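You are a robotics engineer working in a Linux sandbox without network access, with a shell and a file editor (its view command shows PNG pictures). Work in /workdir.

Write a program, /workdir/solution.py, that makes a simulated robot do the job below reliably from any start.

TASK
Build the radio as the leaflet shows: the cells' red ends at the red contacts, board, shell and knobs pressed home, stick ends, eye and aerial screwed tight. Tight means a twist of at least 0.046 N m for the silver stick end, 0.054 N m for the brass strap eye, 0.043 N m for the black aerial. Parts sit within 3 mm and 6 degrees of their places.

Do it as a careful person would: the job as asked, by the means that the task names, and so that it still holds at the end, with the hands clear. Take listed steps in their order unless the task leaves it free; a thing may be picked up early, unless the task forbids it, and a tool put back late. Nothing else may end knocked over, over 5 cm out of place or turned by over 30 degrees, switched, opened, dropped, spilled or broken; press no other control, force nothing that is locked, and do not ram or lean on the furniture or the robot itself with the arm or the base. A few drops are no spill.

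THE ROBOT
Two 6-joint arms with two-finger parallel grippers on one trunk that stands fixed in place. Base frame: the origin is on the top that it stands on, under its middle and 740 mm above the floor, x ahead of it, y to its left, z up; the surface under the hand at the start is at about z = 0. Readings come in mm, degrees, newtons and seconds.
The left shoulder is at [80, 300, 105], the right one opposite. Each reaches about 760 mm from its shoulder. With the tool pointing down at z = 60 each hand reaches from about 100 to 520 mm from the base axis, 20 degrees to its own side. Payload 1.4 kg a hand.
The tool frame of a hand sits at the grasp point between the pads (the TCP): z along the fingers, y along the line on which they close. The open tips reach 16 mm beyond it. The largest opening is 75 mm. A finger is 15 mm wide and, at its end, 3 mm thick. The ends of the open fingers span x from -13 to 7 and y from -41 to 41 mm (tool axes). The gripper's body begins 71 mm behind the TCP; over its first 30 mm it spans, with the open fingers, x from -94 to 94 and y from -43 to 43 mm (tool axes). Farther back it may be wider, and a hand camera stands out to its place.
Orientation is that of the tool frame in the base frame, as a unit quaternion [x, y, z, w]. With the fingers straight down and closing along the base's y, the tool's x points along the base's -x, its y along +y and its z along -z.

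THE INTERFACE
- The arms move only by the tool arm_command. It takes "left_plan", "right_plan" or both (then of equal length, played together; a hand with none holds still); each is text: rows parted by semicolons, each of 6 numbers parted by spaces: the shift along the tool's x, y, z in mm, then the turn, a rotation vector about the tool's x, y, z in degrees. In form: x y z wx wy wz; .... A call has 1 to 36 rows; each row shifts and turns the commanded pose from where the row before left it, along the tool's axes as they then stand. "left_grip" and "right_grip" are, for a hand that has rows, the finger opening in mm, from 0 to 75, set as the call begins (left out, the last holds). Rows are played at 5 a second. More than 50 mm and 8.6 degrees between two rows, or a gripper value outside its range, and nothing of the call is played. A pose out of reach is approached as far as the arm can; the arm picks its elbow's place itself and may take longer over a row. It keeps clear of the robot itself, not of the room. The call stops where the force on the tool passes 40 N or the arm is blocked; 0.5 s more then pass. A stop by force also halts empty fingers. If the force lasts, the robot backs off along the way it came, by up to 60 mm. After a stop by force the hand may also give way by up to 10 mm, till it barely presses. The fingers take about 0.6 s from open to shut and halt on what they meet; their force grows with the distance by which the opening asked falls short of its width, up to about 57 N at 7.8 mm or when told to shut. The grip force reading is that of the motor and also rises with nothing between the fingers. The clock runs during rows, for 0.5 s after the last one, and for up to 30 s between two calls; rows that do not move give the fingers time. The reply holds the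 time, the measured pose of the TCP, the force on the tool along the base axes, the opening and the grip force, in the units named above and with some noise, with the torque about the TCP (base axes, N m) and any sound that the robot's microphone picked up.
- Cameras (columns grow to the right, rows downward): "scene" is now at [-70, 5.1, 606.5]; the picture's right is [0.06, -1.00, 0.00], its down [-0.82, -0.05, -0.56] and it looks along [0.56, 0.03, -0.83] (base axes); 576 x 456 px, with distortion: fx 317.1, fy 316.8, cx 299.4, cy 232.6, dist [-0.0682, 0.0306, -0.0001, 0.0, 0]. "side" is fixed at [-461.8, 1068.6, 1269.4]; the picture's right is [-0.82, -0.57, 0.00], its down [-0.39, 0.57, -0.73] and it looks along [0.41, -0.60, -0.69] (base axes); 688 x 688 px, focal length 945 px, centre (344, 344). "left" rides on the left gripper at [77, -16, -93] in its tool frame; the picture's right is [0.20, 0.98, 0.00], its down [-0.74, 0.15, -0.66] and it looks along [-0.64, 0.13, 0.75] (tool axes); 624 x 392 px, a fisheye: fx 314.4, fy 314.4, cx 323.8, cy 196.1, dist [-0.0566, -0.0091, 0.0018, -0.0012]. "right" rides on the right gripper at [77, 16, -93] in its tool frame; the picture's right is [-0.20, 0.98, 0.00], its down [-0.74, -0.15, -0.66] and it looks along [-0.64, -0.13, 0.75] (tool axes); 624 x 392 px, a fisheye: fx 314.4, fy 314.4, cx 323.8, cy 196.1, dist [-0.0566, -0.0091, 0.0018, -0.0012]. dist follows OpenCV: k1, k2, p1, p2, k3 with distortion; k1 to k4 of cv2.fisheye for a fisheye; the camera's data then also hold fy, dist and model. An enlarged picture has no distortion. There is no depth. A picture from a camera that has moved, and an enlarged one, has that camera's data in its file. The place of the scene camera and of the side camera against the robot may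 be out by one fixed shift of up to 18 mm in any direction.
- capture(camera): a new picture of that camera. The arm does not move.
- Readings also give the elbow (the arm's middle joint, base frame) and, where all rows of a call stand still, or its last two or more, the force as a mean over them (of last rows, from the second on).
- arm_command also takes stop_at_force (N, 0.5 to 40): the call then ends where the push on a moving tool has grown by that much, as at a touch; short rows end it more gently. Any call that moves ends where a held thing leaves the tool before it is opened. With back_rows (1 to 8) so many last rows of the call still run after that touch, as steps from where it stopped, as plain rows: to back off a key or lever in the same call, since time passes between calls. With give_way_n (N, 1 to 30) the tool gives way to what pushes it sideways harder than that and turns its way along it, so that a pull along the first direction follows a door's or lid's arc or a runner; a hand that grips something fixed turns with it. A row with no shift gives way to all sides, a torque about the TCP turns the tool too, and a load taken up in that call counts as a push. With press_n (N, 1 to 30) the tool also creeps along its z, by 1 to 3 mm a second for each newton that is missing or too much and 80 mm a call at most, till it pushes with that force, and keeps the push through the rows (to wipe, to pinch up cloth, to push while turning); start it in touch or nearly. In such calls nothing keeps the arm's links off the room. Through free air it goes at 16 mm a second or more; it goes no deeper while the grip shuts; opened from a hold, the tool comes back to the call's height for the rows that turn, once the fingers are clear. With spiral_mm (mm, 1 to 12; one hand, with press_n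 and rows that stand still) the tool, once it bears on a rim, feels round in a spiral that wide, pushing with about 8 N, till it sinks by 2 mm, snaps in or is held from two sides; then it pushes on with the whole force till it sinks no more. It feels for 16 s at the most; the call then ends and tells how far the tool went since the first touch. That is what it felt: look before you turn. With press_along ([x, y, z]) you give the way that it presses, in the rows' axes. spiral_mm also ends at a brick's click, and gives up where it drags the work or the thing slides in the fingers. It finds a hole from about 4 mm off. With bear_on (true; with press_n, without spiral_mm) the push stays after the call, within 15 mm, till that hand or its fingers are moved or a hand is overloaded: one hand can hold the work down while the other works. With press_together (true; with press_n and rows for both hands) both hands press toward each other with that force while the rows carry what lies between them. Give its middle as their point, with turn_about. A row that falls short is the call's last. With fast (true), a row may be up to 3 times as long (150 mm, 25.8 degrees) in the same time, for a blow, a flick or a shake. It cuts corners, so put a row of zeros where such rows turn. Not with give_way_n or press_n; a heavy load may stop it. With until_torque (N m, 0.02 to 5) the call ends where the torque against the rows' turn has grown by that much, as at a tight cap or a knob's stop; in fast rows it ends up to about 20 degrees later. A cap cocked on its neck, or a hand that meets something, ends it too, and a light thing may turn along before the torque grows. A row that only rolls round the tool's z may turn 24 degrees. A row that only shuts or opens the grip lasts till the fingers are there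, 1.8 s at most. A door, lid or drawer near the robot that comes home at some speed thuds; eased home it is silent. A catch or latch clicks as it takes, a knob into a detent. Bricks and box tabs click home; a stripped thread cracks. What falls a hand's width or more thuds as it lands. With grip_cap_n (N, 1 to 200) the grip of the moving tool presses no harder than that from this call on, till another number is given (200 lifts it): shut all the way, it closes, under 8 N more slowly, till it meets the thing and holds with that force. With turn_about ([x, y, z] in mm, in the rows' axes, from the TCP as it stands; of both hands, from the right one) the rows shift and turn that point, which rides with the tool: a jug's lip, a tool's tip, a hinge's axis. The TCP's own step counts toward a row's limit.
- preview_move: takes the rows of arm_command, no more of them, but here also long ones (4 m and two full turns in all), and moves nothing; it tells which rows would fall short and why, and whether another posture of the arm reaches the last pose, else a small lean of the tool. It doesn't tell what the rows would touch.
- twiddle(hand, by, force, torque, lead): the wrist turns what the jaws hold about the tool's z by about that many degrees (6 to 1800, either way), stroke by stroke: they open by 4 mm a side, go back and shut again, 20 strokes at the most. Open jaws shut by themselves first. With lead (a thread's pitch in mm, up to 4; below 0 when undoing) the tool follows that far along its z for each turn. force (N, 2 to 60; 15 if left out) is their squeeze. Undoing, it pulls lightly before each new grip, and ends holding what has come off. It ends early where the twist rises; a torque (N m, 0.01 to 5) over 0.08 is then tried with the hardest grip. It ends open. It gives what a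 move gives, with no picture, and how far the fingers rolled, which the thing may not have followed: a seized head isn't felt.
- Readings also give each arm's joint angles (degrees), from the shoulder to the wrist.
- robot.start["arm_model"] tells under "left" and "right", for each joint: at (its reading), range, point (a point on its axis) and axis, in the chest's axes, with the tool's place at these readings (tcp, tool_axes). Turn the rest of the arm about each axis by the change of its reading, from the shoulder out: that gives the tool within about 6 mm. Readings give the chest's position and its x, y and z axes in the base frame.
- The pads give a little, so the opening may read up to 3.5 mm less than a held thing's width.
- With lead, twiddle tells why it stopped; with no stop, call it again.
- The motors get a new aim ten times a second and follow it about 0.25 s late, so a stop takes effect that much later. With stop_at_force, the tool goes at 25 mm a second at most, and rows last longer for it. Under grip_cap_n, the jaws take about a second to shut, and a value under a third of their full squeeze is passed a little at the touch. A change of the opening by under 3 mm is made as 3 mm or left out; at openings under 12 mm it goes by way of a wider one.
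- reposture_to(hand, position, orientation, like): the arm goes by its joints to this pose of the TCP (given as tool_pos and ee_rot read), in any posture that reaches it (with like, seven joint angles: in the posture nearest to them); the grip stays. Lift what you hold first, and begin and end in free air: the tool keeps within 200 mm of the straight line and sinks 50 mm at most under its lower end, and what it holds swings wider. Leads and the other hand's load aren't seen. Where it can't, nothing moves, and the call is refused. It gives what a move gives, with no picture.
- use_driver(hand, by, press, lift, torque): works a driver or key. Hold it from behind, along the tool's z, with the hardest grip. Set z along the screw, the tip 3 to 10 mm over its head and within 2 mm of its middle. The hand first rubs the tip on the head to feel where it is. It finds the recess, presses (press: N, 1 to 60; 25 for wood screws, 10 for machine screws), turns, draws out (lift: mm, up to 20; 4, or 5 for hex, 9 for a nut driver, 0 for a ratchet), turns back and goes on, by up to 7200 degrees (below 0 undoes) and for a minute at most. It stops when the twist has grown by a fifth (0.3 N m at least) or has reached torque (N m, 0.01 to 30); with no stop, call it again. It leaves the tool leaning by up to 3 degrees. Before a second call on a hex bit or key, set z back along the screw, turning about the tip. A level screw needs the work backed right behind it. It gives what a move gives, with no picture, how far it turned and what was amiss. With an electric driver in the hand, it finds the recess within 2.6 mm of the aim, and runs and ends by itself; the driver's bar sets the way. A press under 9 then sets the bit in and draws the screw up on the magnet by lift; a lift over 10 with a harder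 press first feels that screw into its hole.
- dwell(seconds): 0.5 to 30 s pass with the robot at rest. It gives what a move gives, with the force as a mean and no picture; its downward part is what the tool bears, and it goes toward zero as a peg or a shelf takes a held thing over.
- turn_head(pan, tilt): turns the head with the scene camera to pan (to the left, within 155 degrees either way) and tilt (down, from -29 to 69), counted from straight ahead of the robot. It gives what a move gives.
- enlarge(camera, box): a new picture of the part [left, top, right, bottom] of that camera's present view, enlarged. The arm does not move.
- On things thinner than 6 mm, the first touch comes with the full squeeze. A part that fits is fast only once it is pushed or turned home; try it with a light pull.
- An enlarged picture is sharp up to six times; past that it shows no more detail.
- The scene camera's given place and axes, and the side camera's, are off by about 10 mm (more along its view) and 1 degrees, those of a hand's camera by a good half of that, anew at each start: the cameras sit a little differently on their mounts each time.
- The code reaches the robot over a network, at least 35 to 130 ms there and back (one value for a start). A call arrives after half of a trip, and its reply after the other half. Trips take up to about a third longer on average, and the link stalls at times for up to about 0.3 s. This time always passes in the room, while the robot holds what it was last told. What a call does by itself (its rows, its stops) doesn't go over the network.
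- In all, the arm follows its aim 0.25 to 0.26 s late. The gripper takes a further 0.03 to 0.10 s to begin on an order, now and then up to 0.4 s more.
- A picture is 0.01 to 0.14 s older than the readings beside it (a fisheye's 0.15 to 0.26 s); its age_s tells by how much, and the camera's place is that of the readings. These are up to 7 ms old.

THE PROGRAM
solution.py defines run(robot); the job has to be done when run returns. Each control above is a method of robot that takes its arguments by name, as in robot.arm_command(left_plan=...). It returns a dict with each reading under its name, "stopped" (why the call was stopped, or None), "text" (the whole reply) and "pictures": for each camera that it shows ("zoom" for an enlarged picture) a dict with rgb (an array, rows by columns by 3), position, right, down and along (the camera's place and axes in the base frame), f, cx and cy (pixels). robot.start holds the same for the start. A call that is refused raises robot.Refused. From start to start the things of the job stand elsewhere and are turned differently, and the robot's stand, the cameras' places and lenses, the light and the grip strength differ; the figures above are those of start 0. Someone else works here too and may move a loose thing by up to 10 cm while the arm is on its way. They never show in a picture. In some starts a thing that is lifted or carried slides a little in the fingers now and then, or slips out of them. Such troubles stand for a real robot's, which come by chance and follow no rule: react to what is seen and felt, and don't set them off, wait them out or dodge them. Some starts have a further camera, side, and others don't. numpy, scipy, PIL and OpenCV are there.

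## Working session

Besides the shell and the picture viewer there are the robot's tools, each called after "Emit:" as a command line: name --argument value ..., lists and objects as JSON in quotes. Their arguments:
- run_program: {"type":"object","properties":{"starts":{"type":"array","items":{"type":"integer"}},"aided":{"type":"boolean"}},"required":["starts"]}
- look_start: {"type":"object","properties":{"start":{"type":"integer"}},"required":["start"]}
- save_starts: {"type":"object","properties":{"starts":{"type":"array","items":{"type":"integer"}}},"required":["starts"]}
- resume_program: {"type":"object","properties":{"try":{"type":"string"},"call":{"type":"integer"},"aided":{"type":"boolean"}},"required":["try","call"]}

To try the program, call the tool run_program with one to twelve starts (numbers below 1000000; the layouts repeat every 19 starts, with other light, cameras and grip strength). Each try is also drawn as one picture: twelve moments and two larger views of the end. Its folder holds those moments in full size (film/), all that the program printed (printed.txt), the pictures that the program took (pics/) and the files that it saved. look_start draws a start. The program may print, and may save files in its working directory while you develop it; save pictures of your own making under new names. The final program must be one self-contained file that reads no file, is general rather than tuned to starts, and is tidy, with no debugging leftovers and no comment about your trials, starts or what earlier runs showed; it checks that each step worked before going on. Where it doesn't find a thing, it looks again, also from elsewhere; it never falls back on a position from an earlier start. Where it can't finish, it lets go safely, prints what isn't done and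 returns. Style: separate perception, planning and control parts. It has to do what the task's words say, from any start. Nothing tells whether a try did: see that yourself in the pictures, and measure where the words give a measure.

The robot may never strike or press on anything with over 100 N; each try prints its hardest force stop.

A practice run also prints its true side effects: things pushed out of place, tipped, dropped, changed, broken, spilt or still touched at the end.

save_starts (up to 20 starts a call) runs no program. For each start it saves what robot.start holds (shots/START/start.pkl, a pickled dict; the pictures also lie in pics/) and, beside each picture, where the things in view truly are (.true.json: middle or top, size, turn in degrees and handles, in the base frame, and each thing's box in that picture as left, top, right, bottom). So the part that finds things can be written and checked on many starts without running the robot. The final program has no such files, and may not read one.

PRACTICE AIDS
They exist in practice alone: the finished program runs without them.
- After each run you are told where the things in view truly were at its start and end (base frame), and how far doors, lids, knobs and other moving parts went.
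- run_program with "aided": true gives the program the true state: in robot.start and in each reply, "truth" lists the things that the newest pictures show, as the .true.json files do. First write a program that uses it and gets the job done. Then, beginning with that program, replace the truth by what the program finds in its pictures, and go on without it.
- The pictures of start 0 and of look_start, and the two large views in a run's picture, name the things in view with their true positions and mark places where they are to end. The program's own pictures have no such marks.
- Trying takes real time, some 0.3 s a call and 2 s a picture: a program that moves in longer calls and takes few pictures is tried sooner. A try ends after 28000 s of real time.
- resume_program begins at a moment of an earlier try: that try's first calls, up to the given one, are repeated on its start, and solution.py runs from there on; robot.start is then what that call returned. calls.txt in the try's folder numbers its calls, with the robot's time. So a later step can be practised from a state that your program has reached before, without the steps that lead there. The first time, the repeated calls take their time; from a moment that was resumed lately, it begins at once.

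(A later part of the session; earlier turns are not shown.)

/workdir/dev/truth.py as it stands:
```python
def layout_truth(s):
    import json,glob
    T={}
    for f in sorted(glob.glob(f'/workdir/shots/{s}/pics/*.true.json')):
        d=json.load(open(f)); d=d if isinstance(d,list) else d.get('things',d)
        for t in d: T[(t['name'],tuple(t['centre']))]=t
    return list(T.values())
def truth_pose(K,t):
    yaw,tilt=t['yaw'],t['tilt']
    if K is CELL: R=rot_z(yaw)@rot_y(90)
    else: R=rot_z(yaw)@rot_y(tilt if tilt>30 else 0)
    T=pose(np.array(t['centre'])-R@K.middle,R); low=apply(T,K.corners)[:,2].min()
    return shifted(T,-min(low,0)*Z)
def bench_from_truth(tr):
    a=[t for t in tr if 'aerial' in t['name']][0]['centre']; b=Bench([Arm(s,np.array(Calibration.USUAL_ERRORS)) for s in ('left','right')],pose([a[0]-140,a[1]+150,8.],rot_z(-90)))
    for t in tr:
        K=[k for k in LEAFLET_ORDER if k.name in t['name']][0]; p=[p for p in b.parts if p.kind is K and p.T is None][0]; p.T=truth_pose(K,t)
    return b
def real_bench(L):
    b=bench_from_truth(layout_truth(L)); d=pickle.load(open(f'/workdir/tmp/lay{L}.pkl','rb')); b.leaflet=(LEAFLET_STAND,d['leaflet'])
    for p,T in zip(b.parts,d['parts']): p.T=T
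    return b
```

```bash
cd /workdir; cat src/c_parts.py src/g_map.py
```

```text
# ======================================================================
# Shapes: the kit and the hand
#
# The radio's frame lies on the mat under the middle of the back shell,
# x to the right and y away from the robot. A part's frame lies in the
# middle of its underside, z up as it is built in.
# ======================================================================

O = (0, 0)
MAT_TOP = 8.0
MAT_CENTRE, MAT_SIZE = (0, 40), (840, 300)
THREAD_LENGTH, THREAD_TURN = 2.6, 1080.0


def jig_shape():
    """The fixed marks of the mat: lettering, the strips round the back shell, pegs, corners and cradles."""
    jig = Shape(3.0).block((4, 150), (72, 12), -1, 0)
    for side in (-1, 1):
        jig.box((side * 93.9, 0), (6, 60), 0, 4.8).box((0, side * 81.8), (70, 6), 0, 4.8)
    for peg in [(-135, 45), (150, 140), (310, 65), (360, 65)]:
        jig.block(peg, (3.5, 3.5), 0, 7)
    for corner in itertools.product((-0.5, 0.5), repeat=2):
        jig.block(MAT_CENTRE + np.multiply(corner, np.subtract(MAT_SIZE, 6)), (6, 6), -MAT_TOP, 0)
    for cradle in itertools.product((126, 174), (-74, -56, -24, -6)):
        jig.block(cradle, (6, 4), 0, 4)
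    return jig


def leaflet_shape(width):
    """The sheet with its panels, leaning back from the middle of its foot; its stand as a stair of blocks."""
    sheet, stand = Shape(3.0).rectangle([0, 148.5, 0], (420, 297)), Shape(3.0)
    for y in (8, 94, 181, 267):
        sheet.line((-202, y, 0), (202, y, 0))
    for x, low in [(-202, 8), (-121, 8), (-40, 94), (40, 8), (121, 94), (202, 8)]:
        sheet.line((x, low, 0), (x, 267, 0))
    for k in range(12):
        stand.block((0, 85 + 6.5 * k), (width, 176 - 13 * k), 0, 12 + 21.5 * (k + 1))
    return Shape(3.0).add(sheet, pose(11 * Z, rot_x(59))), stand


def stand_shape():
    """What the robot itself has standing on the table, in the base frame."""
    stand = Shape().lathe(O, [(0, 52), (48, 52)]).solid(np.vstack([48 * Z + 38 * circle(8), (-70, 0, 400) + 25 * circle(8)]))
    for side in (-1, 1):
        stand.block((60, side * 300), (72, 202), 0, 8).lathe((60, side * 300), [(0, 45), (95, 45)])
    return stand


def back_shape():
    back = Shape(1.5).block(O, (175, 151), 0, 4)
    back.paint('shell', [(x, y, 4) for x in (-65, -45, 45, 65) for y in (-36, -8, 16)])
    back.rectangle([0, 0, 12], (180, 156), 7.3).rectangle([0, 0, 12], (173.9, 149.9), 4.3)
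    back.rectangle([0, 0, 0], (180, 156), 7.3)

    def pocket(xy, size):
        inner, wall = np.add(size, 0.87), 2.3
        for height, outline in [(4, inner), (10.8, inner), (4, inner + 2 * wall), (12, inner + 2 * wall)]:
            back.rectangle(np.r_[xy, height], outline)
        for k in range(4):
            a, b = inner / 2 if k % 2 == 0 else inner[::-1] / 2
            section = [(0, 0), (0, 10.8), (wall - 0.3, 12), (wall, 12), (wall, 0)]
            corners = np.array([(a + out, end * (b + wall), z) for out, z in section for end in (-1, 1)])
            back.solid(corners @ rot_z(90 * k).T + np.r_[xy, 0])

    for side in (-1, 1):
        back.block((side * 88.5, 0), (3, 146), 0, 12).block((0, side * 76.5), (170, 3), 0, 12)
        for y in (38, -30):
            back.block((-side * 85.5, side * y), (2.4, 16), 0, 18)
        back.block((side * 27, 73.5), (12, 2.4), 0, 18)
        pocket((side * 54, 4), (42, 42))
        pocket((side * 73, 56), (16, 20))
        back.lathe((side * 44, 55), [(4, 6.95), (30, 6.95), (30, 4), (38.3, 4), (38.3, 3), (45.8, 3), (47, 2.27)],
                   (0, 1, 3, 6))
        back.lathe((side * 17, 25), [(9, 1.6), (14, 1.6), (15, 0.9)], (2,))
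        back.box((side * 42, -60), (48, 8), 4, 5.5)
        for end in (-1, 1):
            back.box((side * 42 + end * 34.33, -60), (2.1, 9.8), 4, 17.8)
            for y in (-70.75, -49.25):
                back.box((side * 42 + end * 22, y), (5.8, 2.3), 4, 15.3)
    pocket((0, 55), (44, 26))
    pocket((0, -33), (54, 20))
    back.block((0, -73.5), (9, 2.4), 0, 18).box((0, 14), (39.9, 29.9), 4, 8.9)
    return back.lathe((0, -11), [(4, 4), (36, 4), (36, 2.5), (43.5, 2.5), (45, 1.5)], (1, 4))


def board_shape():
    board = Shape().rectangle([0, 0, 3], (42, 32), 2.2).rectangle([0, 0, 0], (42, 32), 2.2).block(O, (41.4, 31.4), 0, 3)
    board.box((0, -2.5), (23.8, 16.8), 3, 14, 'silver').rectangle([0, 11, 4], (22.3, 4.1))
    board.paint('black', [(x, 11, 4) for x in (-9, -5.5, -2, 2, 5.5, 9)])
    for side in (-1, 1):
        board.arc([side * 17, 11, 3], 1.95)
        for y in (-12, -8, -4, 0):
            board.rectangle([side * 17, y, 3], (4.2, 2.2)).paint('brass', (side * 17, y, 3))
        board.paint('green', [(side * x, y, 3) for x, y in [(17, 5), (14, 6), (13, 14), (4, 14.5), (4, -14), (10, -14)]])
    return board.paint('green', [(x, y, 0) for x in (-12, 0, 12) for y in (-10, 0, 10)], -Z)


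def cell_shape():
    cell = Shape(1.2).lathe(O, [(-32.5, 8.4), (-31.9, 9.05), (22, 9.05)], (0, 2), 'yellow')
    cell.lathe(O, [(22, 9.05), (30.9, 9.05), (31.5, 8.4)], (2,), 'red')
    return cell.lathe(O, [(31.5, 3.2), (32.5, 3.2)], (1,))


def module_shape():
    module = Shape().box(O, (43.7, 25.7), 0.15, 24.9, 'purple')
    return module.lathe(O, [(24.9, 4.25), (34.9, 4.25), (34.9, 3), (41.5, 3), (43, 2)], (0, 1, 4))


def display_shape():
    display = Shape().box(O, (53.7, 19.7), 0.15, 27.6, 'black', top=False).rectangle([0, 0, 28.3], (44.1, 15.1))
    for x, y, length, width in [(-11.9, 0, 15.1, 9.1), (9.3, 3, 20.4, 3.2), (5.8, -2.9, 13.3, 3.2)]:
        display.rectangle([x, y, 28.3], (length, width))
    display.paint('black', [(x, y, 28.3) for x in (-17, -12, -7) for y in (-2.5, 0, 2.5)])
    return display.paint('screen', [(x, y, 28.3) for x in (14.5, 17, 19.5) for y in (-5, -2.5, 0)])


def gimbal_shape(colour):
    gimbal = Shape().box(O, (41.7, 41.7), 0.15, 25, colour)
    gimbal.lathe(O, [(25, 14), (29, 12.8), (32.3, 10.3), (35, 6.8), (36.2, 3.5)], (0,), 'black')
    return gimbal.lathe(O, [(36.2, 3.5), (37.4, 3.5), (37.4, 2.05), (45.4, 2.05), (47, 1.05)], (1, 4))


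def switch_shape():
    switch = Shape().box(O, (15.7, 19.7), 0.15, 25.1, 'orange')
    return switch.lathe(O, [(25.1, 3.4), (33, 3.4), (33, 1.6), (45.6, 2.35), (48.1, 1.55)], (0, 1, 4))


def front_shape():
    front = Shape(1.5).rectangle([0, 0, 25], (180, 156), 7.4).rectangle([0, 0, 0], (180, 156), 7.4)
    front.rectangle([0, -33, 25], (45.8, 15.8)).arc([0, 55, 25], 5.8).arc([0, -11, 25], 5.1)
    front.paint('black', [(x, -33, 25) for x in (-15, -5, 5, 15)])
    for side in (-1, 1):
        front.arc([side * 54, 4, 25], 15.95).arc([side * 54, 4, 25], 20.8)
        front.arc([side * 73, 56, 25], 4.8).arc([side * 44, 55, 25], 5.3)
        front.paint('black', [side * 54, 4, 25] + 18.4 * circle(4))
        front.paint('white', [(side * x, y, 25) for x in (28, 80) for y in (-68, -45, -18, 32, 70)])
    rounded = [(i * 82.6, j * 70.6, z) + 7.4 * out for i in (-1, 1) for j in (-1, 1) for z in (0, 25) for out in circle(16)]
    return front.solid(rounded)


def eye_shape():
    eye = Shape(0.8).lathe(O, [(0, 8), (9.9, 8), (11.1, 6.75)], (0, 1, 2), 'brass').arc([0, 0, 0], 2.8)
    return eye.add(Shape(0.8).hoop(np.zeros(3), 6.5, 1.45, 'brass'), pose((0, 0, 17), rot_x(90)))


def knob_shape():
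    knob = Shape(0.8).lathe(O, [(0, 8.5), (14.8, 8.55), (16, 7.3)], (0, 1, 2), 'black').arc([0, 0, 0], 3.3)
    return knob.paint('black', 4 * circle(4) + 16 * Z).paint('black', 6 * circle(4), -Z)


def stick_end_shape():
    end = Shape(0.7).lathe(O, [(0, 6.03), (18.7, 6.05), (20, 4.8)], (0, 1, 2), 'silver')
    return end.arc([0, 0, 0], 2.3).paint('silver', 2.5 * circle(6) + 20 * Z).paint('silver', 4.2 * circle(6), -Z)


def aerial_shape():
    aerial = Shape(1.2).lathe(O, [(0, 7), (11.2, 7)], (0, 1), 'brass')
    return aerial.lathe(O, [(11.2, 6.2), (38.5, 6), (75.7, 4.2), (79, 2.8)], (3,), 'black')


@functools.lru_cache(maxsize=64)
def finger_shape(opening):
    """Both fingers in the tool's frame, as far as the hand's camera sees them."""
    fingers = Shape(1.5)
    for side in (-1, 1):
        def at(x, y, z):
            return x - 0.6, side * (y + opening / 2 + 0.08), z - 1.3
        front = [at(6.5, 0, 16), at(6.75, 0, 0), at(7.3, 2.3, -40)]
        outer = [at(6.5, 2.77, 16), at(6.9, 7.4, -11.3), at(7.3, 18.9, -40)]
        back = [at(-5.4, 0, 16), at(-27.4, 0.6, -10), at(-44.4, 1.7, -30)]
        for chain in (front, outer, back, [outer[0], front[0], back[0]]):
            for a, b in zip(chain, chain[1:]):
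                fingers.line(a, b)
        fingers.solid(front[:2] + outer[:2] + back[:2] + [at(-5.4, 1, 16)])
        fingers.solid(front[1:] + outer[1:] + back[1:] + [at(7.5, 30, -62), at(7.5, 3, -62), at(-80, 3, -62)])
    return fingers


@dataclass(frozen=True)
class Hold:
    """Two opposite faces of a part by which the fingers can take it."""
    centre: tuple   # the point between them, in the part's frame
    closing: tuple  # the direction across them; None for any direction across a round part
    width: float
    depth: float    # how far past the centre the fingertips go, coming from above


@dataclass(eq=False)
class Kind:
    name: str
    shape: Shape
    colour: str       # the colour by which it is found
    symmetry: int     # it looks the same this many times in a turn about its z; 0 if it is round
    rests: list       # the directions of its own frame that can point up when it lies on the table
    holds: list
    seats: list       # its poses in the radio's frame
    fastening: str    # 'set', 'press' or 'screw'
    entry: float      # height above its seat at which it first can touch its guides
    torque: float = 0.0
    spare: float = 0.0  # it is let go this far above its seat, where the fingers have no room to go on
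    crown: tuple = None  # where the fingertips can press it home

    def __post_init__(self):
        self.corners = self.shape.corners()
        self.middle = (self.corners.min(axis=0) + self.corners.max(axis=0)) / 2
        self.radius = norm(self.corners - self.middle).max()
        self.spins = 0 if self.holds[0].closing is None else self.symmetry  # its symmetry to the fingers
        self.depth_error = 0.6 + 22 / self.radius  # of the distance that its size in a picture tells
        self.stop = THREAD_LENGTH if self.fastening == 'screw' else self.spare  # it slides down to this height


def seats(*places, R=None):
    return [pose(place, R) for place in places]


def box_holds(size, height, depth):
    return [Hold((0, 0, height), tuple(axis), width, depth) for axis, width in zip((X, Y), size)]


JIG, BACK, STAND = jig_shape(), back_shape(), stand_shape()
MAT = Shape(3.0).rectangle(np.r_[MAT_CENTRE, 0], MAT_SIZE).block(MAT_CENTRE, MAT_SIZE, -MAT_TOP, 0).add(JIG)
WALLS = Shape().block((710, 0), (200, 2000), 0, 2000)
LEAFLET, LEAFLET_STAND = leaflet_shape(430)
LEAFLET_PLACE = pose((0, 222, -MAT_TOP))  # it stands no nearer than this
BOARD = Kind('main board', board_shape(), 'silver', 1, [Z, -Z], [Hold((0, -2.5, 9), tuple(X), 24, 4.5)],
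             seats((0, 14, 9)), 'press', 6, crown=(0, -2.5, 14))
CELL = Kind('cell', cell_shape(), 'yellow', 0, [X, Z, -Z], [Hold((0, 0, 0), None, 18, 4)],
            seats((-41.8, -60, 14.5), (42.2, -60, 14.5), R=rot_y(90)), 'set', 13, spare=3.5)
MODULE = Kind('radio module', module_shape(), 'purple', 2, [Z, X, Y], box_holds((44, 26), 17, 5),
              seats((0, 55, 4)), 'set', 8)
DISPLAY = Kind('display', display_shape(), 'black', 1, [Z, Y, -Y, -Z, X, -X], box_holds((54, 20), 18, 5),
               seats((0, -33, 4)), 'set', 8)
RED_GIMBAL = Kind('red gimbal', gimbal_shape('red'), 'red', 4, [Z, X], box_holds((42, 42), 17, 5),
                  seats((-54, 4, 4)), 'set', 8)
BLUE_GIMBAL = Kind('blue gimbal', gimbal_shape('blue'), 'blue', 4, [Z, X], box_holds((42, 42), 17, 5),
                   seats((54, 4, 4)), 'set', 8)
SWITCH = Kind('switch', switch_shape(), 'orange', 2, [Z, X, Y], box_holds((16, 20), 17, 5),
              seats((-73, 56, 4), (73, 56, 4)), 'set', 8)
FRONT = Kind('front shell', front_shape(), 'white', 1, [Z], [Hold((0, -59.25, 21), tuple(Y), 37.5, 3)],
             seats((0, 0, 12)), 'press', 18, spare=4, crown=(0, 15, 25))
EYE = Kind('strap eye', eye_shape(), 'brass', 2, [Z, Y, X, X + Y, X - Y], [Hold((0, 0, 6), None, 16, 3.5)],
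           seats((0, -11, 37)), 'screw', 8, 0.054)
KNOB = Kind('knob', knob_shape(), 'black', 0, [Z, X, -Z], [Hold((0, 0, 8), None, 17, 4)],
            seats((-44, 55, 38.3), (44, 55, 38.3)), 'press', 8.7, crown=(0, 0, 16))
STICK_END = Kind('stick end', stick_end_shape(), 'silver', 0, [Z, X, -Z], [Hold((0, 0, 12), None, 12, 6)],
                 seats((-54, 4, 43.3), (54, 4, 43.3)), 'screw', 7.7, 0.046)
AERIAL = Kind('aerial', aerial_shape(), 'black', 0, [Z, X], [Hold((0, 0, 7), None, 14, 4)],
              seats((0, 55, 38.9)), 'screw', 8.1, 0.043)
SEARCH_ORDER = [FRONT, RED_GIMBAL, BLUE_GIMBAL, MODULE, CELL, SWITCH, DISPLAY, AERIAL, KNOB, EYE, BOARD, STICK_END]
LEAFLET_ORDER = [BOARD, CELL, MODULE, DISPLAY, RED_GIMBAL, BLUE_GIMBAL, SWITCH, FRONT, EYE, KNOB, STICK_END, AERIAL]


# ======================================================================
# Perception: what stands where
# ======================================================================

CLEARLY_SEEN, FOUND = 0.62, 0.38  # scores of a sighting


class HeightMap:
    """The height of whatever stands on the table, in cells of a millimetre."""

    ORIGIN, SIZE = np.array([-150, -700]), (1000, 1550)
    MARGINS = (1, 3, 6, 12, 18, 24)

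    def __init__(self, things):
        """things lists (shape, pose) pairs."""
        self.heights = np.zeros(self.SIZE, np.float32)
        solids = [apply(T, corners) for shape, T in things for corners in shape.solids]
        for corners in sorted(solids, key=lambda c: c[:, 2].max()):
            outline = cv2.convexHull(np.round(16 * (corners[:, :2] - self.ORIGIN)[:, ::-1]).astype(np.int32))
            cv2.fillConvexPoly(self.heights, outline, float(corners[:, 2].max()), shift=4)

    @staticmethod
    def _disc(radius):
        return cv2.getStructuringElement(cv2.MORPH_ELLIPSE, (2 * radius + 1,) * 2)

    def _widened(self):
        layers = [self.heights]
        for growth in np.diff(np.r_[0, self.MARGINS]):
            layers.append(cv2.dilate(layers[-1], self._disc(growth)))
        return np.array(layers[1:])

    def _narrowed(self):
        return cv2.erode(self.heights, self._disc(2))

    def _cells(self, points):
        return tuple(np.clip((points[..., k] - self.ORIGIN[k] + 0.5).astype(int), 0, self.SIZE[k] - 1) for k in (0, 1))

    def height(self, points, level):
        """The greatest height within the margin of this level around each point."""
        return self._widened[(np.minimum(level, len(self.MARGINS) - 1), *self._cells(points))]

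    def floor(self, points):
        """The height of what is wide enough to carry a part at these points."""
        return self._narrowed[self._cells(points)]


@dataclass(eq=False)
class Part:
    kind: Kind
    T: np.ndarray = None  # None while it is in a hand or its place is unknown
    seat: int = None      # which of its kind's seats it has been put on
    sure: bool = True     # false until a hand's camera has seen how it lies
    fast: bool = False    # it is on its seat, and pressed home or screwed tight if it has to be
    turned: float = 0.0   # degrees by which it has been screwed on

    def loosen(self):
        self.seat, self.fast, self.sure, self.turned = None, False, False, 0.0


class Bench:
    """The table with the arms, the radio, the leaflet and the parts."""

    def __init__(self, arms, radio):
        self.arms, self.radio = arms, radio
        self.leaflet = (leaflet_shape(760)[1], radio @ LEAFLET_PLACE)  # until it is found, wherever it might stand
        self.parts = [Part(kind) for kind in LEAFLET_ORDER for _ in kind.seats]
        self.misses = []     # (kind, point) wherever a close look has not found what was expected
        self.last_seen = []  # the point at which a part was last lost from sight, if any

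    def seat_pose(self, kind, seat):
        return self.radio @ kind.seats[seat]

    def placed(self, without=None):
        return [part for part in self.parts if part.T is not None and part is not without]

    def loose(self, kind):
        return [part for part in self.placed() if part.kind is kind and part.seat is None]

    def heights(self, without=None):
        fixed = [(MAT, self.radio), (BACK, self.radio), (WALLS, self.radio), (STAND, np.eye(4)), self.leaflet]
        return HeightMap(fixed + [(part.kind.shape, part.T) for part in self.placed(without)])

    def ground(self):
        """The heights of what a loose part can rest on."""
        seated = [(part.kind.shape, part.T) for part in self.placed() if part.seat is not None]
        return HeightMap([(MAT, self.radio), (BACK, self.radio)] + seated)

    def hiders(self, picture, point, radius, without=None):
        """What may stand between a picture's camera and a ball around this point."""
        def in_the_way(centre, size):
            sight = point - picture.eye
            along = np.clip((centre - picture.eye) @ sight / (sight @ sight), 0, 1)
            return norm(picture.eye + along * sight - centre) < size + radius
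        things = [(part.kind.shape, part.T, 1.0) for part in self.placed(without)
                  if in_the_way(apply(part.T, part.kind.middle), part.kind.radius)]
        if without is not BACK and in_the_way(self.radio[:3, 3], 120):
            things.append((BACK, self.radio, 1.0))
        return things + picture.hiders

    def on_table(self, points):
        """For each point: is it on the part of the table where loose things can lie?"""
        x, y = apply(inverse(self.radio), points)[..., :2].T
        return (np.abs(x) < 600) & (y < 330) & (points[..., 0] > 30)

    def likely_places(self, pictures, kind):
        """Points at which the pictures have a patch that could be a part of this kind, the most telling first."""
        known = [(BACK, self.radio), (JIG, self.radio), (STAND, np.eye(4)), self.leaflet]
        known += [(part.kind.shape, part.T) for part in self.placed()]
        places = []
        for picture in pictures:
            pixels, strengths = colour_patches(picture, kind, known + [hider[:2] for hider in picture.hiders])
            points = picture.at_height(pixels, MAT_TOP + 10)
            places += [place for place, fine in zip(zip(strengths, points), self.on_table(points)) if fine]
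        chosen = []
        for _, point in sorted(places, key=lambda place: -place[0]):
            if all(norm(point - other) > 0.7 * kind.radius for other in chosen):
                chosen.append(point)
        return chosen

    def sight(self, picture, part, near, reach):
        """The best reading of a picture as this part, resting within reach of a point."""
        kind, ground = part.kind, self.ground()
        hiders = self.hiders(picture, near, kind.radius, without=part)
        others = [(other.kind.shape, other.T) for other in self.placed(part)]
        sighting = locate(picture, kind, near, reach, ground, hiders, others)
        sighting.score *= min(1, share_in_view(picture, kind.shape, sighting.T, hiders) / 0.7)
        return sighting

    def confirm(self, view):
        """Forgets the places of those loose parts that are no longer seen there. view(point, radius) takes a picture."""
        for part in [part for part in self.placed() if part.seat is None]:
            kind, centre = part.kind, apply(part.T, part.kind.middle)
            picture = view(centre, 2 * kind.radius + 15)
            if share_in_view(picture, kind.shape, part.T, self.hiders(picture, centre, kind.radius, part)) > 0.5:
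                sighting = self.sight(picture, part, centre, kind.radius / 2)
                if sighting.score < FOUND:
                    part.T = None
                elif norm(apply(sighting.T, kind.middle) - centre) > 5:
                    part.T, part.sure = sighting.T, False

    def search(self, view, overviews):
        """Finds the parts whose places are unknown. view(point, radius) takes a closer picture."""
        tried = {}
        for count, least in ((2, CLEARLY_SEEN), (5, CLEARLY_SEEN), (8, FOUND)):
            for part in sorted(self.lost(), key=lambda part: SEARCH_ORDER.index(part.kind)):
                kind, best = part.kind, Sighting(None, least)
                for point in self.likely_places(overviews, kind)[:count]:
                    key = (kind, *np.round(point))
                    if key not in tried:
                        tried[key] = self.sight(view(point, 2 * kind.radius + 15), part, point, kind.radius / 2)
                    if tried[key].score > best.score and self.has_room(kind, tried[key].T):
                        best = tried[key]
                    if best.score > CLEARLY_SEEN:
                        break
                part.T, part.sure = best.T, False

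    def lost(self):
        return [part for part in self.parts if part.T is None]

    def miss(self, part):
        centre, part.T = apply(part.T, part.kind.middle), None
        self.misses.append((part.kind, centre))
        self.last_seen = [centre]

    def has_room(self, kind, T, without=None):
        """Can a part of this kind be at pose T, where no other is and where it has not been missed before?"""
        centre = apply(T, kind.middle)
        if any(missed is kind and norm(point - centre) < 12 for missed, point in self.misses):
            return False
        return all(part.kind.shape.distance(apply(inverse(part.T), centre[None]))[0] > 3 for part in self.placed(without))
```

```bash
cd /workdir; cat dev/harness.py; cat dev/tr.sh; cat tmp/v2.py; wc -l runs/023_start*/trace.txt
```

```text
# ---------------- development harness ----------------
import pickle, time, os, traceback
np.set_printoptions(precision=2, suppress=True, linewidth=200)
TRACE = open('trace.txt', 'w'); STATE = dict(n=0, pics=0, t0=time.time(), depth=0, builder=None, truth=None, t=0)
def note(*a):
    print(f'[{STATE["n"]:4d} {STATE["t"]:6.1f}]' + ' ' * STATE['depth'], *a, file=TRACE, flush=True)
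SKIP = ('stops so far', 'stopped in row', 't:', 'left_', 'right_', 'chest', 'head pan', 'left joints allow', 'right joints allow')
def slim(d): return {**d, 'pictures': {k: {**v, 'rgb': np.zeros(v['rgb'].shape[:2] + (0,), np.uint8)} for k, v in d['pictures'].items()}}
class Spy:
    def __init__(s, r): s.r = r; s.start = pickle.loads(START) if 'START' in G else r.start; pickle.dump(slim(s.start), open('start.pkl', 'wb')); s.Refused = r.Refused; STATE['truth'] = r.start.get('truth')
    def __getattr__(s, name):
        def f(**k):
            STATE['n'] += 1
            try: r = getattr(s.r, name)(**k)
            except s.r.Refused as e: note('REFUSED', name, e); raise
            STATE['t'] = r.get('t', STATE['t'])
            if r.get('truth'): STATE['truth'] = r['truth']
            if name in ('enlarge', 'capture'): STATE['data'] = r['pictures']; return r
            h = k.get('hand') or ('left' if 'left_plan' in k else 'right')
            extra = ' | '.join(l for l in r['text'].split('\n') if not l.startswith(SKIP))
            opts = {a: (round(v, 2) if isinstance(v, float) else v) for a, v in k.items() if not a.endswith('plan') and a != 'press_along'}
            if name == 'preview_move' or h + '_tool_pos' not in r: note(' .', name, extra); return r
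            b = STATE['builder']; p = pose(r[h + '_tool_pos'], Rotation.from_quat(r[h + '_ee_rot']).as_matrix())
            T = p
            if b: hd = list(b.rig.hands.values())[h == 'right']; q = hd.ideal.backward(p); T = hd.arm.forward(q + hd.arm.sag(q))
            note(' .', h[0], name[:7], k.get(h + '_plan', ';').count(';') + 1, opts or '', T[:3, 3], 'F', r[h + '_force'], *(['M', r[h + '_torque'], 'roll', r[h + '_joint angles'][-1]] if 'until_torque' in k or STATE.get('M') else []), 'w', r[h + '_width'], r[h + '_gripper_force'], r['stopped'] or '', extra)
            return r
        return f
def shot(pic, items, text, hiders=()):
    STATE['pics'] += 1; im = np.clip(255 * (pic.rgb / 255.) ** (1 / 1.3), 0, 255).astype(np.uint8)
    for k, (sh, T) in enumerate(items):
        for p in Outline(pic, sh, T, hiders, limit=2000).pixels:
            cv2.circle(im, tuple(np.round(p * 16).astype(int)), 9, [(255, 0, 255), (0, 255, 255), (255, 255, 0)][k % 3], -1, cv2.LINE_AA, 4)
    for c, w in (((0, 0, 0), 4), ((255, 255, 0), 1)): cv2.putText(im, f'{STATE["n"]} {text}', (3, 20), 0, .7, c, w)
    os.makedirs('look', exist_ok=True); cv2.imwrite(f'look/{STATE["n"]:04d}_{STATE["pics"]:03d}.jpg', im[..., ::-1])
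def keep(tag, pic, **more):
    os.makedirs('keep', exist_ok=True)
    d = dict(tag=tag, jpg=cv2.imencode('.jpg', pic.rgb, [1, 97])[1], f=pic.f, centre=pic.centre, T=pic.T, tool=getattr(pic, 'tool', None), read=getattr(pic, 'read', None), truth=STATE['truth'], n=STATE['n'], **more)
    b = STATE['builder']
    if b and b.bench: d.update(radio=b.bench.radio, parts=[(p.kind.name, p.T, p.seat) for p in b.bench.parts], widths=[h.width for h in b.rig.hands.values()])
    pickle.dump(d, open(f'keep/{STATE["n"]:04d}_{tag}.pkl', 'wb'))
def after(owner, name):
    def deco(g):
        f = owner[name] if isinstance(owner, dict) else getattr(owner, name)
        def w(*a, **k):
            r = f(*a, **k); g(r, *a, **k); return r
        owner.__setitem__(name, w) if isinstance(owner, dict) else setattr(owner, name, w)
    return deco
def traced(cls, name):
    f = getattr(cls, name)
    def w(s, *a, **k):
        note(name, *[x.kind.name if isinstance(x, Part) else x.name if isinstance(x, Kind) else x for x in a if isinstance(x, (Part, Kind, int))]); STATE['depth'] += 1
        try: return f(s, *a, **k)
        except Setback as e: note('SETBACK', name, e); raise
        finally: STATE['depth'] -= 1
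    setattr(cls, name, w)
def off_truth(kind, T):
    c = apply(STATE.get('to_true', np.eye(4)) @ T, kind.middle); d = [c - t['centre'] for t in STATE['truth'] or [] if kind.name in t['name']]
    return min(d, key=norm).round(1) if d else None
G = globals()
exec(HOOKS)
_run = run
def run(robot):
    _init = Builder.__init__
    def init(s, r): _init(s, r); STATE['builder'] = s
    Builder.__init__ = init
    try: (G.get('dev_run') or _run)(Spy(robot))
    except Exception: note(traceback.format_exc()); print(traceback.format_exc()[-700:])
    print('real', round(time.time() - STATE['t0']), 'cpu', round(time.process_time()))
#!/bin/bash
# tr.sh RUNDIR FROM TO [all]
awk -v a=$2 -v b=$3 '{n=substr($0,2,4)+0} n>=a && n<=b' runs/$1/trace.txt | sed -E 's/ ?\|? ?stops so far: [0-9]+, the hardest at [0-9]+ N//; s/\(the readings are from after the stop\); the commanded pose is now the measured one//g; s/\| stopped in row.*//' | grep -v "\] *park$" | { if [ -z "$4" ]; then grep -v " \. . arm_com [0-9]*  \[[^]]*\] F \[[^]]*\] w [0-9.]* [-0-9.]* *$" | grep -v "{'[a-z]*_grip': [0-9.]*} \[[^]]*\] F \[[^]]*\] w [0-9.]* [-0-9.]* *$"; else cat; fi; } | sed 's/np.float64//; s/array//; s/  */ /g' | cut -c1-${W:-230}
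exec(open('/workdir/dev/lib.py').read())
import json,time,pickle
from multiprocessing import Pool
exec(open('/workdir/dev/truth.py').read())
def job(s):
    bench=real_bench(s); out=[]; t0=time.time(); legs=0
    for kind in LEAFLET_ORDER:
        for i in range(len(kind.seats)):
            seat=bench.seat_pose(kind,i); txt=''; P=bench.loose(kind); part=P[0] if len(P)==1 else min(P,key=lambda p:getattr(plan_leg(p,seat,bench,[]),'cost',1e9))
            for n in range(5):
                leg=plan_leg(part,seat,bench,[])
                if leg is None: txt+=' NONE'; break
                hov=stepped(leg.take,np.r_[0,0,-HOVER,0,0,0]); home=leg.arm.forward(np.array([0,0,100,70,90,0.]))
                r1=plan_route(leg.arm,home,hov,bench.heights(),min(75,leg.grasp.width+24))
                r2=plan_route(leg.arm,shifted(leg.take,LIFT*Z),shifted(leg.put,(LIFT+kind.entry*leg.last)*Z),bench.heights(part),leg.grasp.width,apply(inverse(leg.grasp.T),kind.corners))
                txt+=f' {leg.arm.side[0]}{leg.grasp.slant}'+(f':{leg.cost:.0f}' if n==0 else '')+('!1' if r1 is None else '')+('!2' if r2 is None else ''); legs+=1
                if leg.last: break
                part.T=come_to_rest(kind,leg.put@inverse(leg.grasp.T),bench.ground())
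            part.T=seat; part.seat=i; out.append(kind.name.split()[-1][:4]+txt)
    return f'{s} legs {legs} {time.time()-t0:.0f}s: '+'|'.join(out)
for r in Pool(2).imap(job,[int(a) for a in sys.argv[1:]] or range(19)): print(r,flush=True)
  2147 runs/023_start77/trace.txt
   827 runs/023_start78/trace.txt
  1472 runs/023_start80/trace.txt
  1079 runs/023_start84/trace.txt
  1114 runs/023_start87/trace.txt
   912 runs/023_start89/trace.txt
   981 runs/023_start91/trace.txt
   427 runs/023_start92/trace.txt
  8959 total
```

```bash
cd /workdir; for s in 77 78 80 84 87 89 91 92; do echo "== $s"; grep -E "STEP|FAILED" runs/023_start$s/trace.txt | cut -c1-110 | head -34; done
```

```text
== 77
[ 122  141.4] STEP main board 0
[ 158  286.1] STEP cell 0
[ 207  339.0] STEP cell 1
[ 230  367.0] STEP radio module 0
[ 279  456.0] STEP display 0
[ 352  546.3] STEP red gimbal 0
[ 374  587.2] STEP blue gimbal 0
[ 478  697.4] STEP switch 0
[ 585  836.1] STEP switch 1
[ 710  967.5] FAILED switch the switch does not go into its guides
[ 752  988.8] STEP switch 1
[ 793 1054.0] STEP front shell 0
[ 824 1101.9] STEP front shell 0
[ 832 1117.2] STEP strap eye 0
[ 904 1278.6] STEP knob 0
[ 907 1283.4] FAILED knob the knob is not where it was
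[ 941 1293.4] STEP knob 0
[1007 1395.9] STEP knob 1
[1055 1457.7] STEP stick end 0
[1150 1698.3] STEP stick end 1
[1239 1938.4] STEP aerial 0
[1269 1975.5] FAILED aerial the fingers did not close on the aerial
[1273 1985.3] STEP aerial 0
== 78
[ 121  117.5] STEP main board 0
[ 161  291.1] STEP cell 0
[ 180  316.9] STEP cell 1
[ 205  344.4] STEP radio module 0
[ 353  479.4] STEP display 0
[ 373  509.8] STEP red gimbal 0
[ 395  546.5] STEP blue gimbal 0
[ 474  629.1] STEP switch 0
[ 499  671.9] STEP switch 1
== 80
[ 111  123.3] STEP main board 0
[ 159  269.9] STEP cell 0
[ 186  305.2] STEP cell 1
[ 208  342.3] STEP radio module 0
[ 230  380.1] STEP display 0
[ 257  416.2] STEP red gimbal 0
[ 291  477.7] STEP blue gimbal 0
[ 311  513.5] STEP switch 0
[ 366  600.4] STEP switch 1
[ 428  675.0] STEP front shell 0
[ 453  708.0] FAILED front shell the left arm stopped short: stopped in row 4 (left hand): the held thing left
[ 478  714.3] STEP front shell 0
[ 505  760.6] STEP front shell 0
[ 513  775.6] STEP strap eye 0
[ 591  951.0] STEP knob 0
[ 652 1021.2] STEP knob 1
[ 690 1071.0] STEP stick end 0
[ 781 1314.8] STEP stick end 1
[ 858 1527.8] STEP aerial 0
== 84
[ 107  125.9] STEP main board 0
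[ 144  255.6] STEP cell 0
[ 175  292.2] STEP cell 1
[ 215  333.7] STEP radio module 0
[ 267  420.5] STEP display 0
[ 314  505.1] STEP red gimbal 0
[ 393  589.2] FAILED red gimbal the red gimbal has shifted too far in the fingers
[ 416  614.7] STEP red gimbal 0
[ 439  656.0] STEP blue gimbal 0
[ 522  746.3] STEP switch 0
[ 541  782.9] STEP switch 1
[ 592  845.9] STEP front shell 0
[ 619  887.4] STEP front shell 0
[ 635  918.5] FAILED front shell the front shell is not on its seat
[ 643  925.6] STEP front shell 0
[ 646  935.9] FAILED front shell the cell is not on its seat
[ 655  942.8] STEP cell 0
[ 655  942.8] FAILED cell no hand can get the cell to its seat
[ 663  942.8] STEP cell 0
[ 663  942.8] FAILED cell no hand can get the cell to its seat
[ 671  942.8] STEP cell 0
[ 671  942.8] FAILED cell no hand can get the cell to its seat
[ 679  942.8] STEP cell 0
[ 679  942.8] FAILED cell no hand can get the cell to its seat
[ 687  942.8] STEP cell 0
[ 687  942.8] FAILED cell no hand can get the cell to its seat
[ 695  942.8] STEP cell 0
[ 695  942.8] FAILED cell no hand can get the cell to its seat
[ 703  942.8] STEP cell 0
[ 703  942.8] FAILED cell no hand can get the cell to its seat
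[ 711  942.8] STEP cell 0
[ 711  942.8] FAILED cell no hand can get the cell to its seat
[ 719  942.8] STEP cell 0
[ 719  942.8] FAILED cell no hand can get the cell to its seat
== 87
[ 115  115.6] STEP main board 0
[ 188  289.7] STEP cell 0
[ 239  340.4] STEP cell 1
[ 276  377.4] STEP radio module 0
[ 311  449.0] STEP display 0
[ 358  504.0] STEP red gimbal 0
[ 381  533.1] STEP blue gimbal 0
[ 544  681.3] FAILED blue gimbal the blue gimbal does not go into its guides
[ 588  704.2] STEP blue gimbal 0
[ 627  770.7] STEP switch 0
[ 664  812.2] STEP switch 1
[ 708  854.6] FAILED switch no hand can get the switch to its seat
[ 717  861.0] STEP switch 1
[ 717  861.0] FAILED switch no hand can get the switch to its seat
[ 725  861.0] STEP switch 1
[ 725  861.0] FAILED switch no hand can get the switch to its seat
[ 733  861.0] STEP switch 1
[ 733  861.0] FAILED switch no hand can get the switch to its seat
[ 741  861.0] STEP switch 1
[ 741  861.0] FAILED switch no hand can get the switch to its seat
[ 749  861.0] STEP switch 1
[ 749  861.0] FAILED switch no hand can get the switch to its seat
[ 757  861.0] STEP switch 1
[ 757  861.0] FAILED switch no hand can get the switch to its seat
[ 765  861.0] STEP switch 1
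[ 765  861.0] FAILED switch no hand can get the switch to its seat
[ 773  861.0] STEP switch 1
[ 773  861.0] FAILED switch no hand can get the switch to its seat
[ 781  861.0] STEP switch 1
[ 781  861.0] FAILED switch no hand can get the switch to its seat
[ 789  861.0] STEP switch 1
[ 789  861.0] FAILED switch no hand can get the switch to its seat
== 89
[ 105  127.7] STEP main board 0
[ 145  255.0] STEP cell 0
[ 172  289.1] STEP cell 1
[ 197  329.1] STEP radio module 0
[ 247  410.3] STEP display 0
[ 272  445.0] STEP red gimbal 0
[ 293  472.4] STEP blue gimbal 0
[ 336  529.7] STEP switch 0
[ 513  721.0] FAILED switch the switch does not go into its guides
[ 552  750.0] STEP switch 0
[ 572  805.4] FAILED switch the right arm stopped short: stopped in row 28 (right hand): the force on the tool
[ 610  831.5] STEP switch 0
== 91
[ 147  119.9] STEP main board 0
[ 192  311.1] STEP cell 0
[ 213  338.6] STEP cell 1
[ 235  364.4] STEP radio module 0
[ 299  440.5] STEP display 0
[ 311  475.5] FAILED display the right arm stopped short: stopped in row 27 (right hand): the held thing left 
[ 344  488.9] STEP display 0
[ 368  538.2] STEP red gimbal 0
[ 397  577.5] STEP blue gimbal 0
[ 422  617.8] STEP switch 0
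[ 450  668.7] STEP switch 1
[ 499  725.2] STEP front shell 0
[ 508  733.4] FAILED front shell there is no free place for the front shell
[ 515  733.4] STEP front shell 0
[ 523  733.4] FAILED front shell there is no free place for the front shell
[ 530  733.4] STEP front shell 0
[ 538  733.4] FAILED front shell there is no free place for the front shell
[ 545  733.4] STEP front shell 0
[ 553  733.4] FAILED front shell there is no free place for the front shell
[ 560  733.4] STEP front shell 0
[ 568  733.4] FAILED front shell there is no free place for the front shell
[ 575  733.4] STEP front shell 0
[ 583  733.4] FAILED front shell there is no free place for the front shell
[ 590  733.4] STEP front shell 0
[ 598  733.4] FAILED front shell there is no free place for the front shell
[ 605  733.4] STEP front shell 0
[ 613  733.4] FAILED front shell there is no free place for the front shell
[ 620  733.4] STEP front shell 0
[ 628  733.4] FAILED front shell there is no free place for the front shell
[ 635  733.4] STEP front shell 0
[ 643  733.4] FAILED front shell there is no free place for the front shell
[ 650  733.4] STEP front shell 0
[ 658  733.4] FAILED front shell there is no free place for the front shell
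== 92
[  99  123.5] STEP main board 0
[ 130  225.0] STEP cell 0
[ 161  262.2] STEP cell 1
[ 186  291.0] STEP radio module 0
[ 222  363.9] STEP display 0
[ 257  418.2] STEP red gimbal 0
[ 257  418.2] FAILED red gimbal no hand can get the red gimbal to its seat
[ 272  431.6] STEP red gimbal 0
[ 272  431.6] FAILED red gimbal no hand can get the red gimbal to its seat
[ 283  431.6] STEP red gimbal 0
[ 283  431.6] FAILED red gimbal no hand can get the red gimbal to its seat
[ 294  431.6] STEP red gimbal 0
[ 294  431.6] FAILED red gimbal no hand can get the red gimbal to its seat
[ 305  431.6] STEP red gimbal 0
[ 305  431.6] FAILED red gimbal no hand can get the red gimbal to its seat
[ 316  431.6] STEP red gimbal 0
[ 316  431.6] FAILED red gimbal no hand can get the red gimbal to its seat
[ 327  431.6] STEP red gimbal 0
[ 327  431.6] FAILED red gimbal no hand can get the red gimbal to its seat
[ 338  431.6] STEP red gimbal 0
[ 338  431.6] FAILED red gimbal no hand can get the red gimbal to its seat
[ 349  431.6] STEP red gimbal 0
[ 349  431.6] FAILED red gimbal no hand can get the red gimbal to its seat
[ 360  431.6] STEP red gimbal 0
[ 360  431.6] FAILED red gimbal no hand can get the red gimbal to its seat
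[ 371  431.6] STEP red gimbal 0
[ 371  431.6] FAILED red gimbal no hand can get the red gimbal to its seat
```

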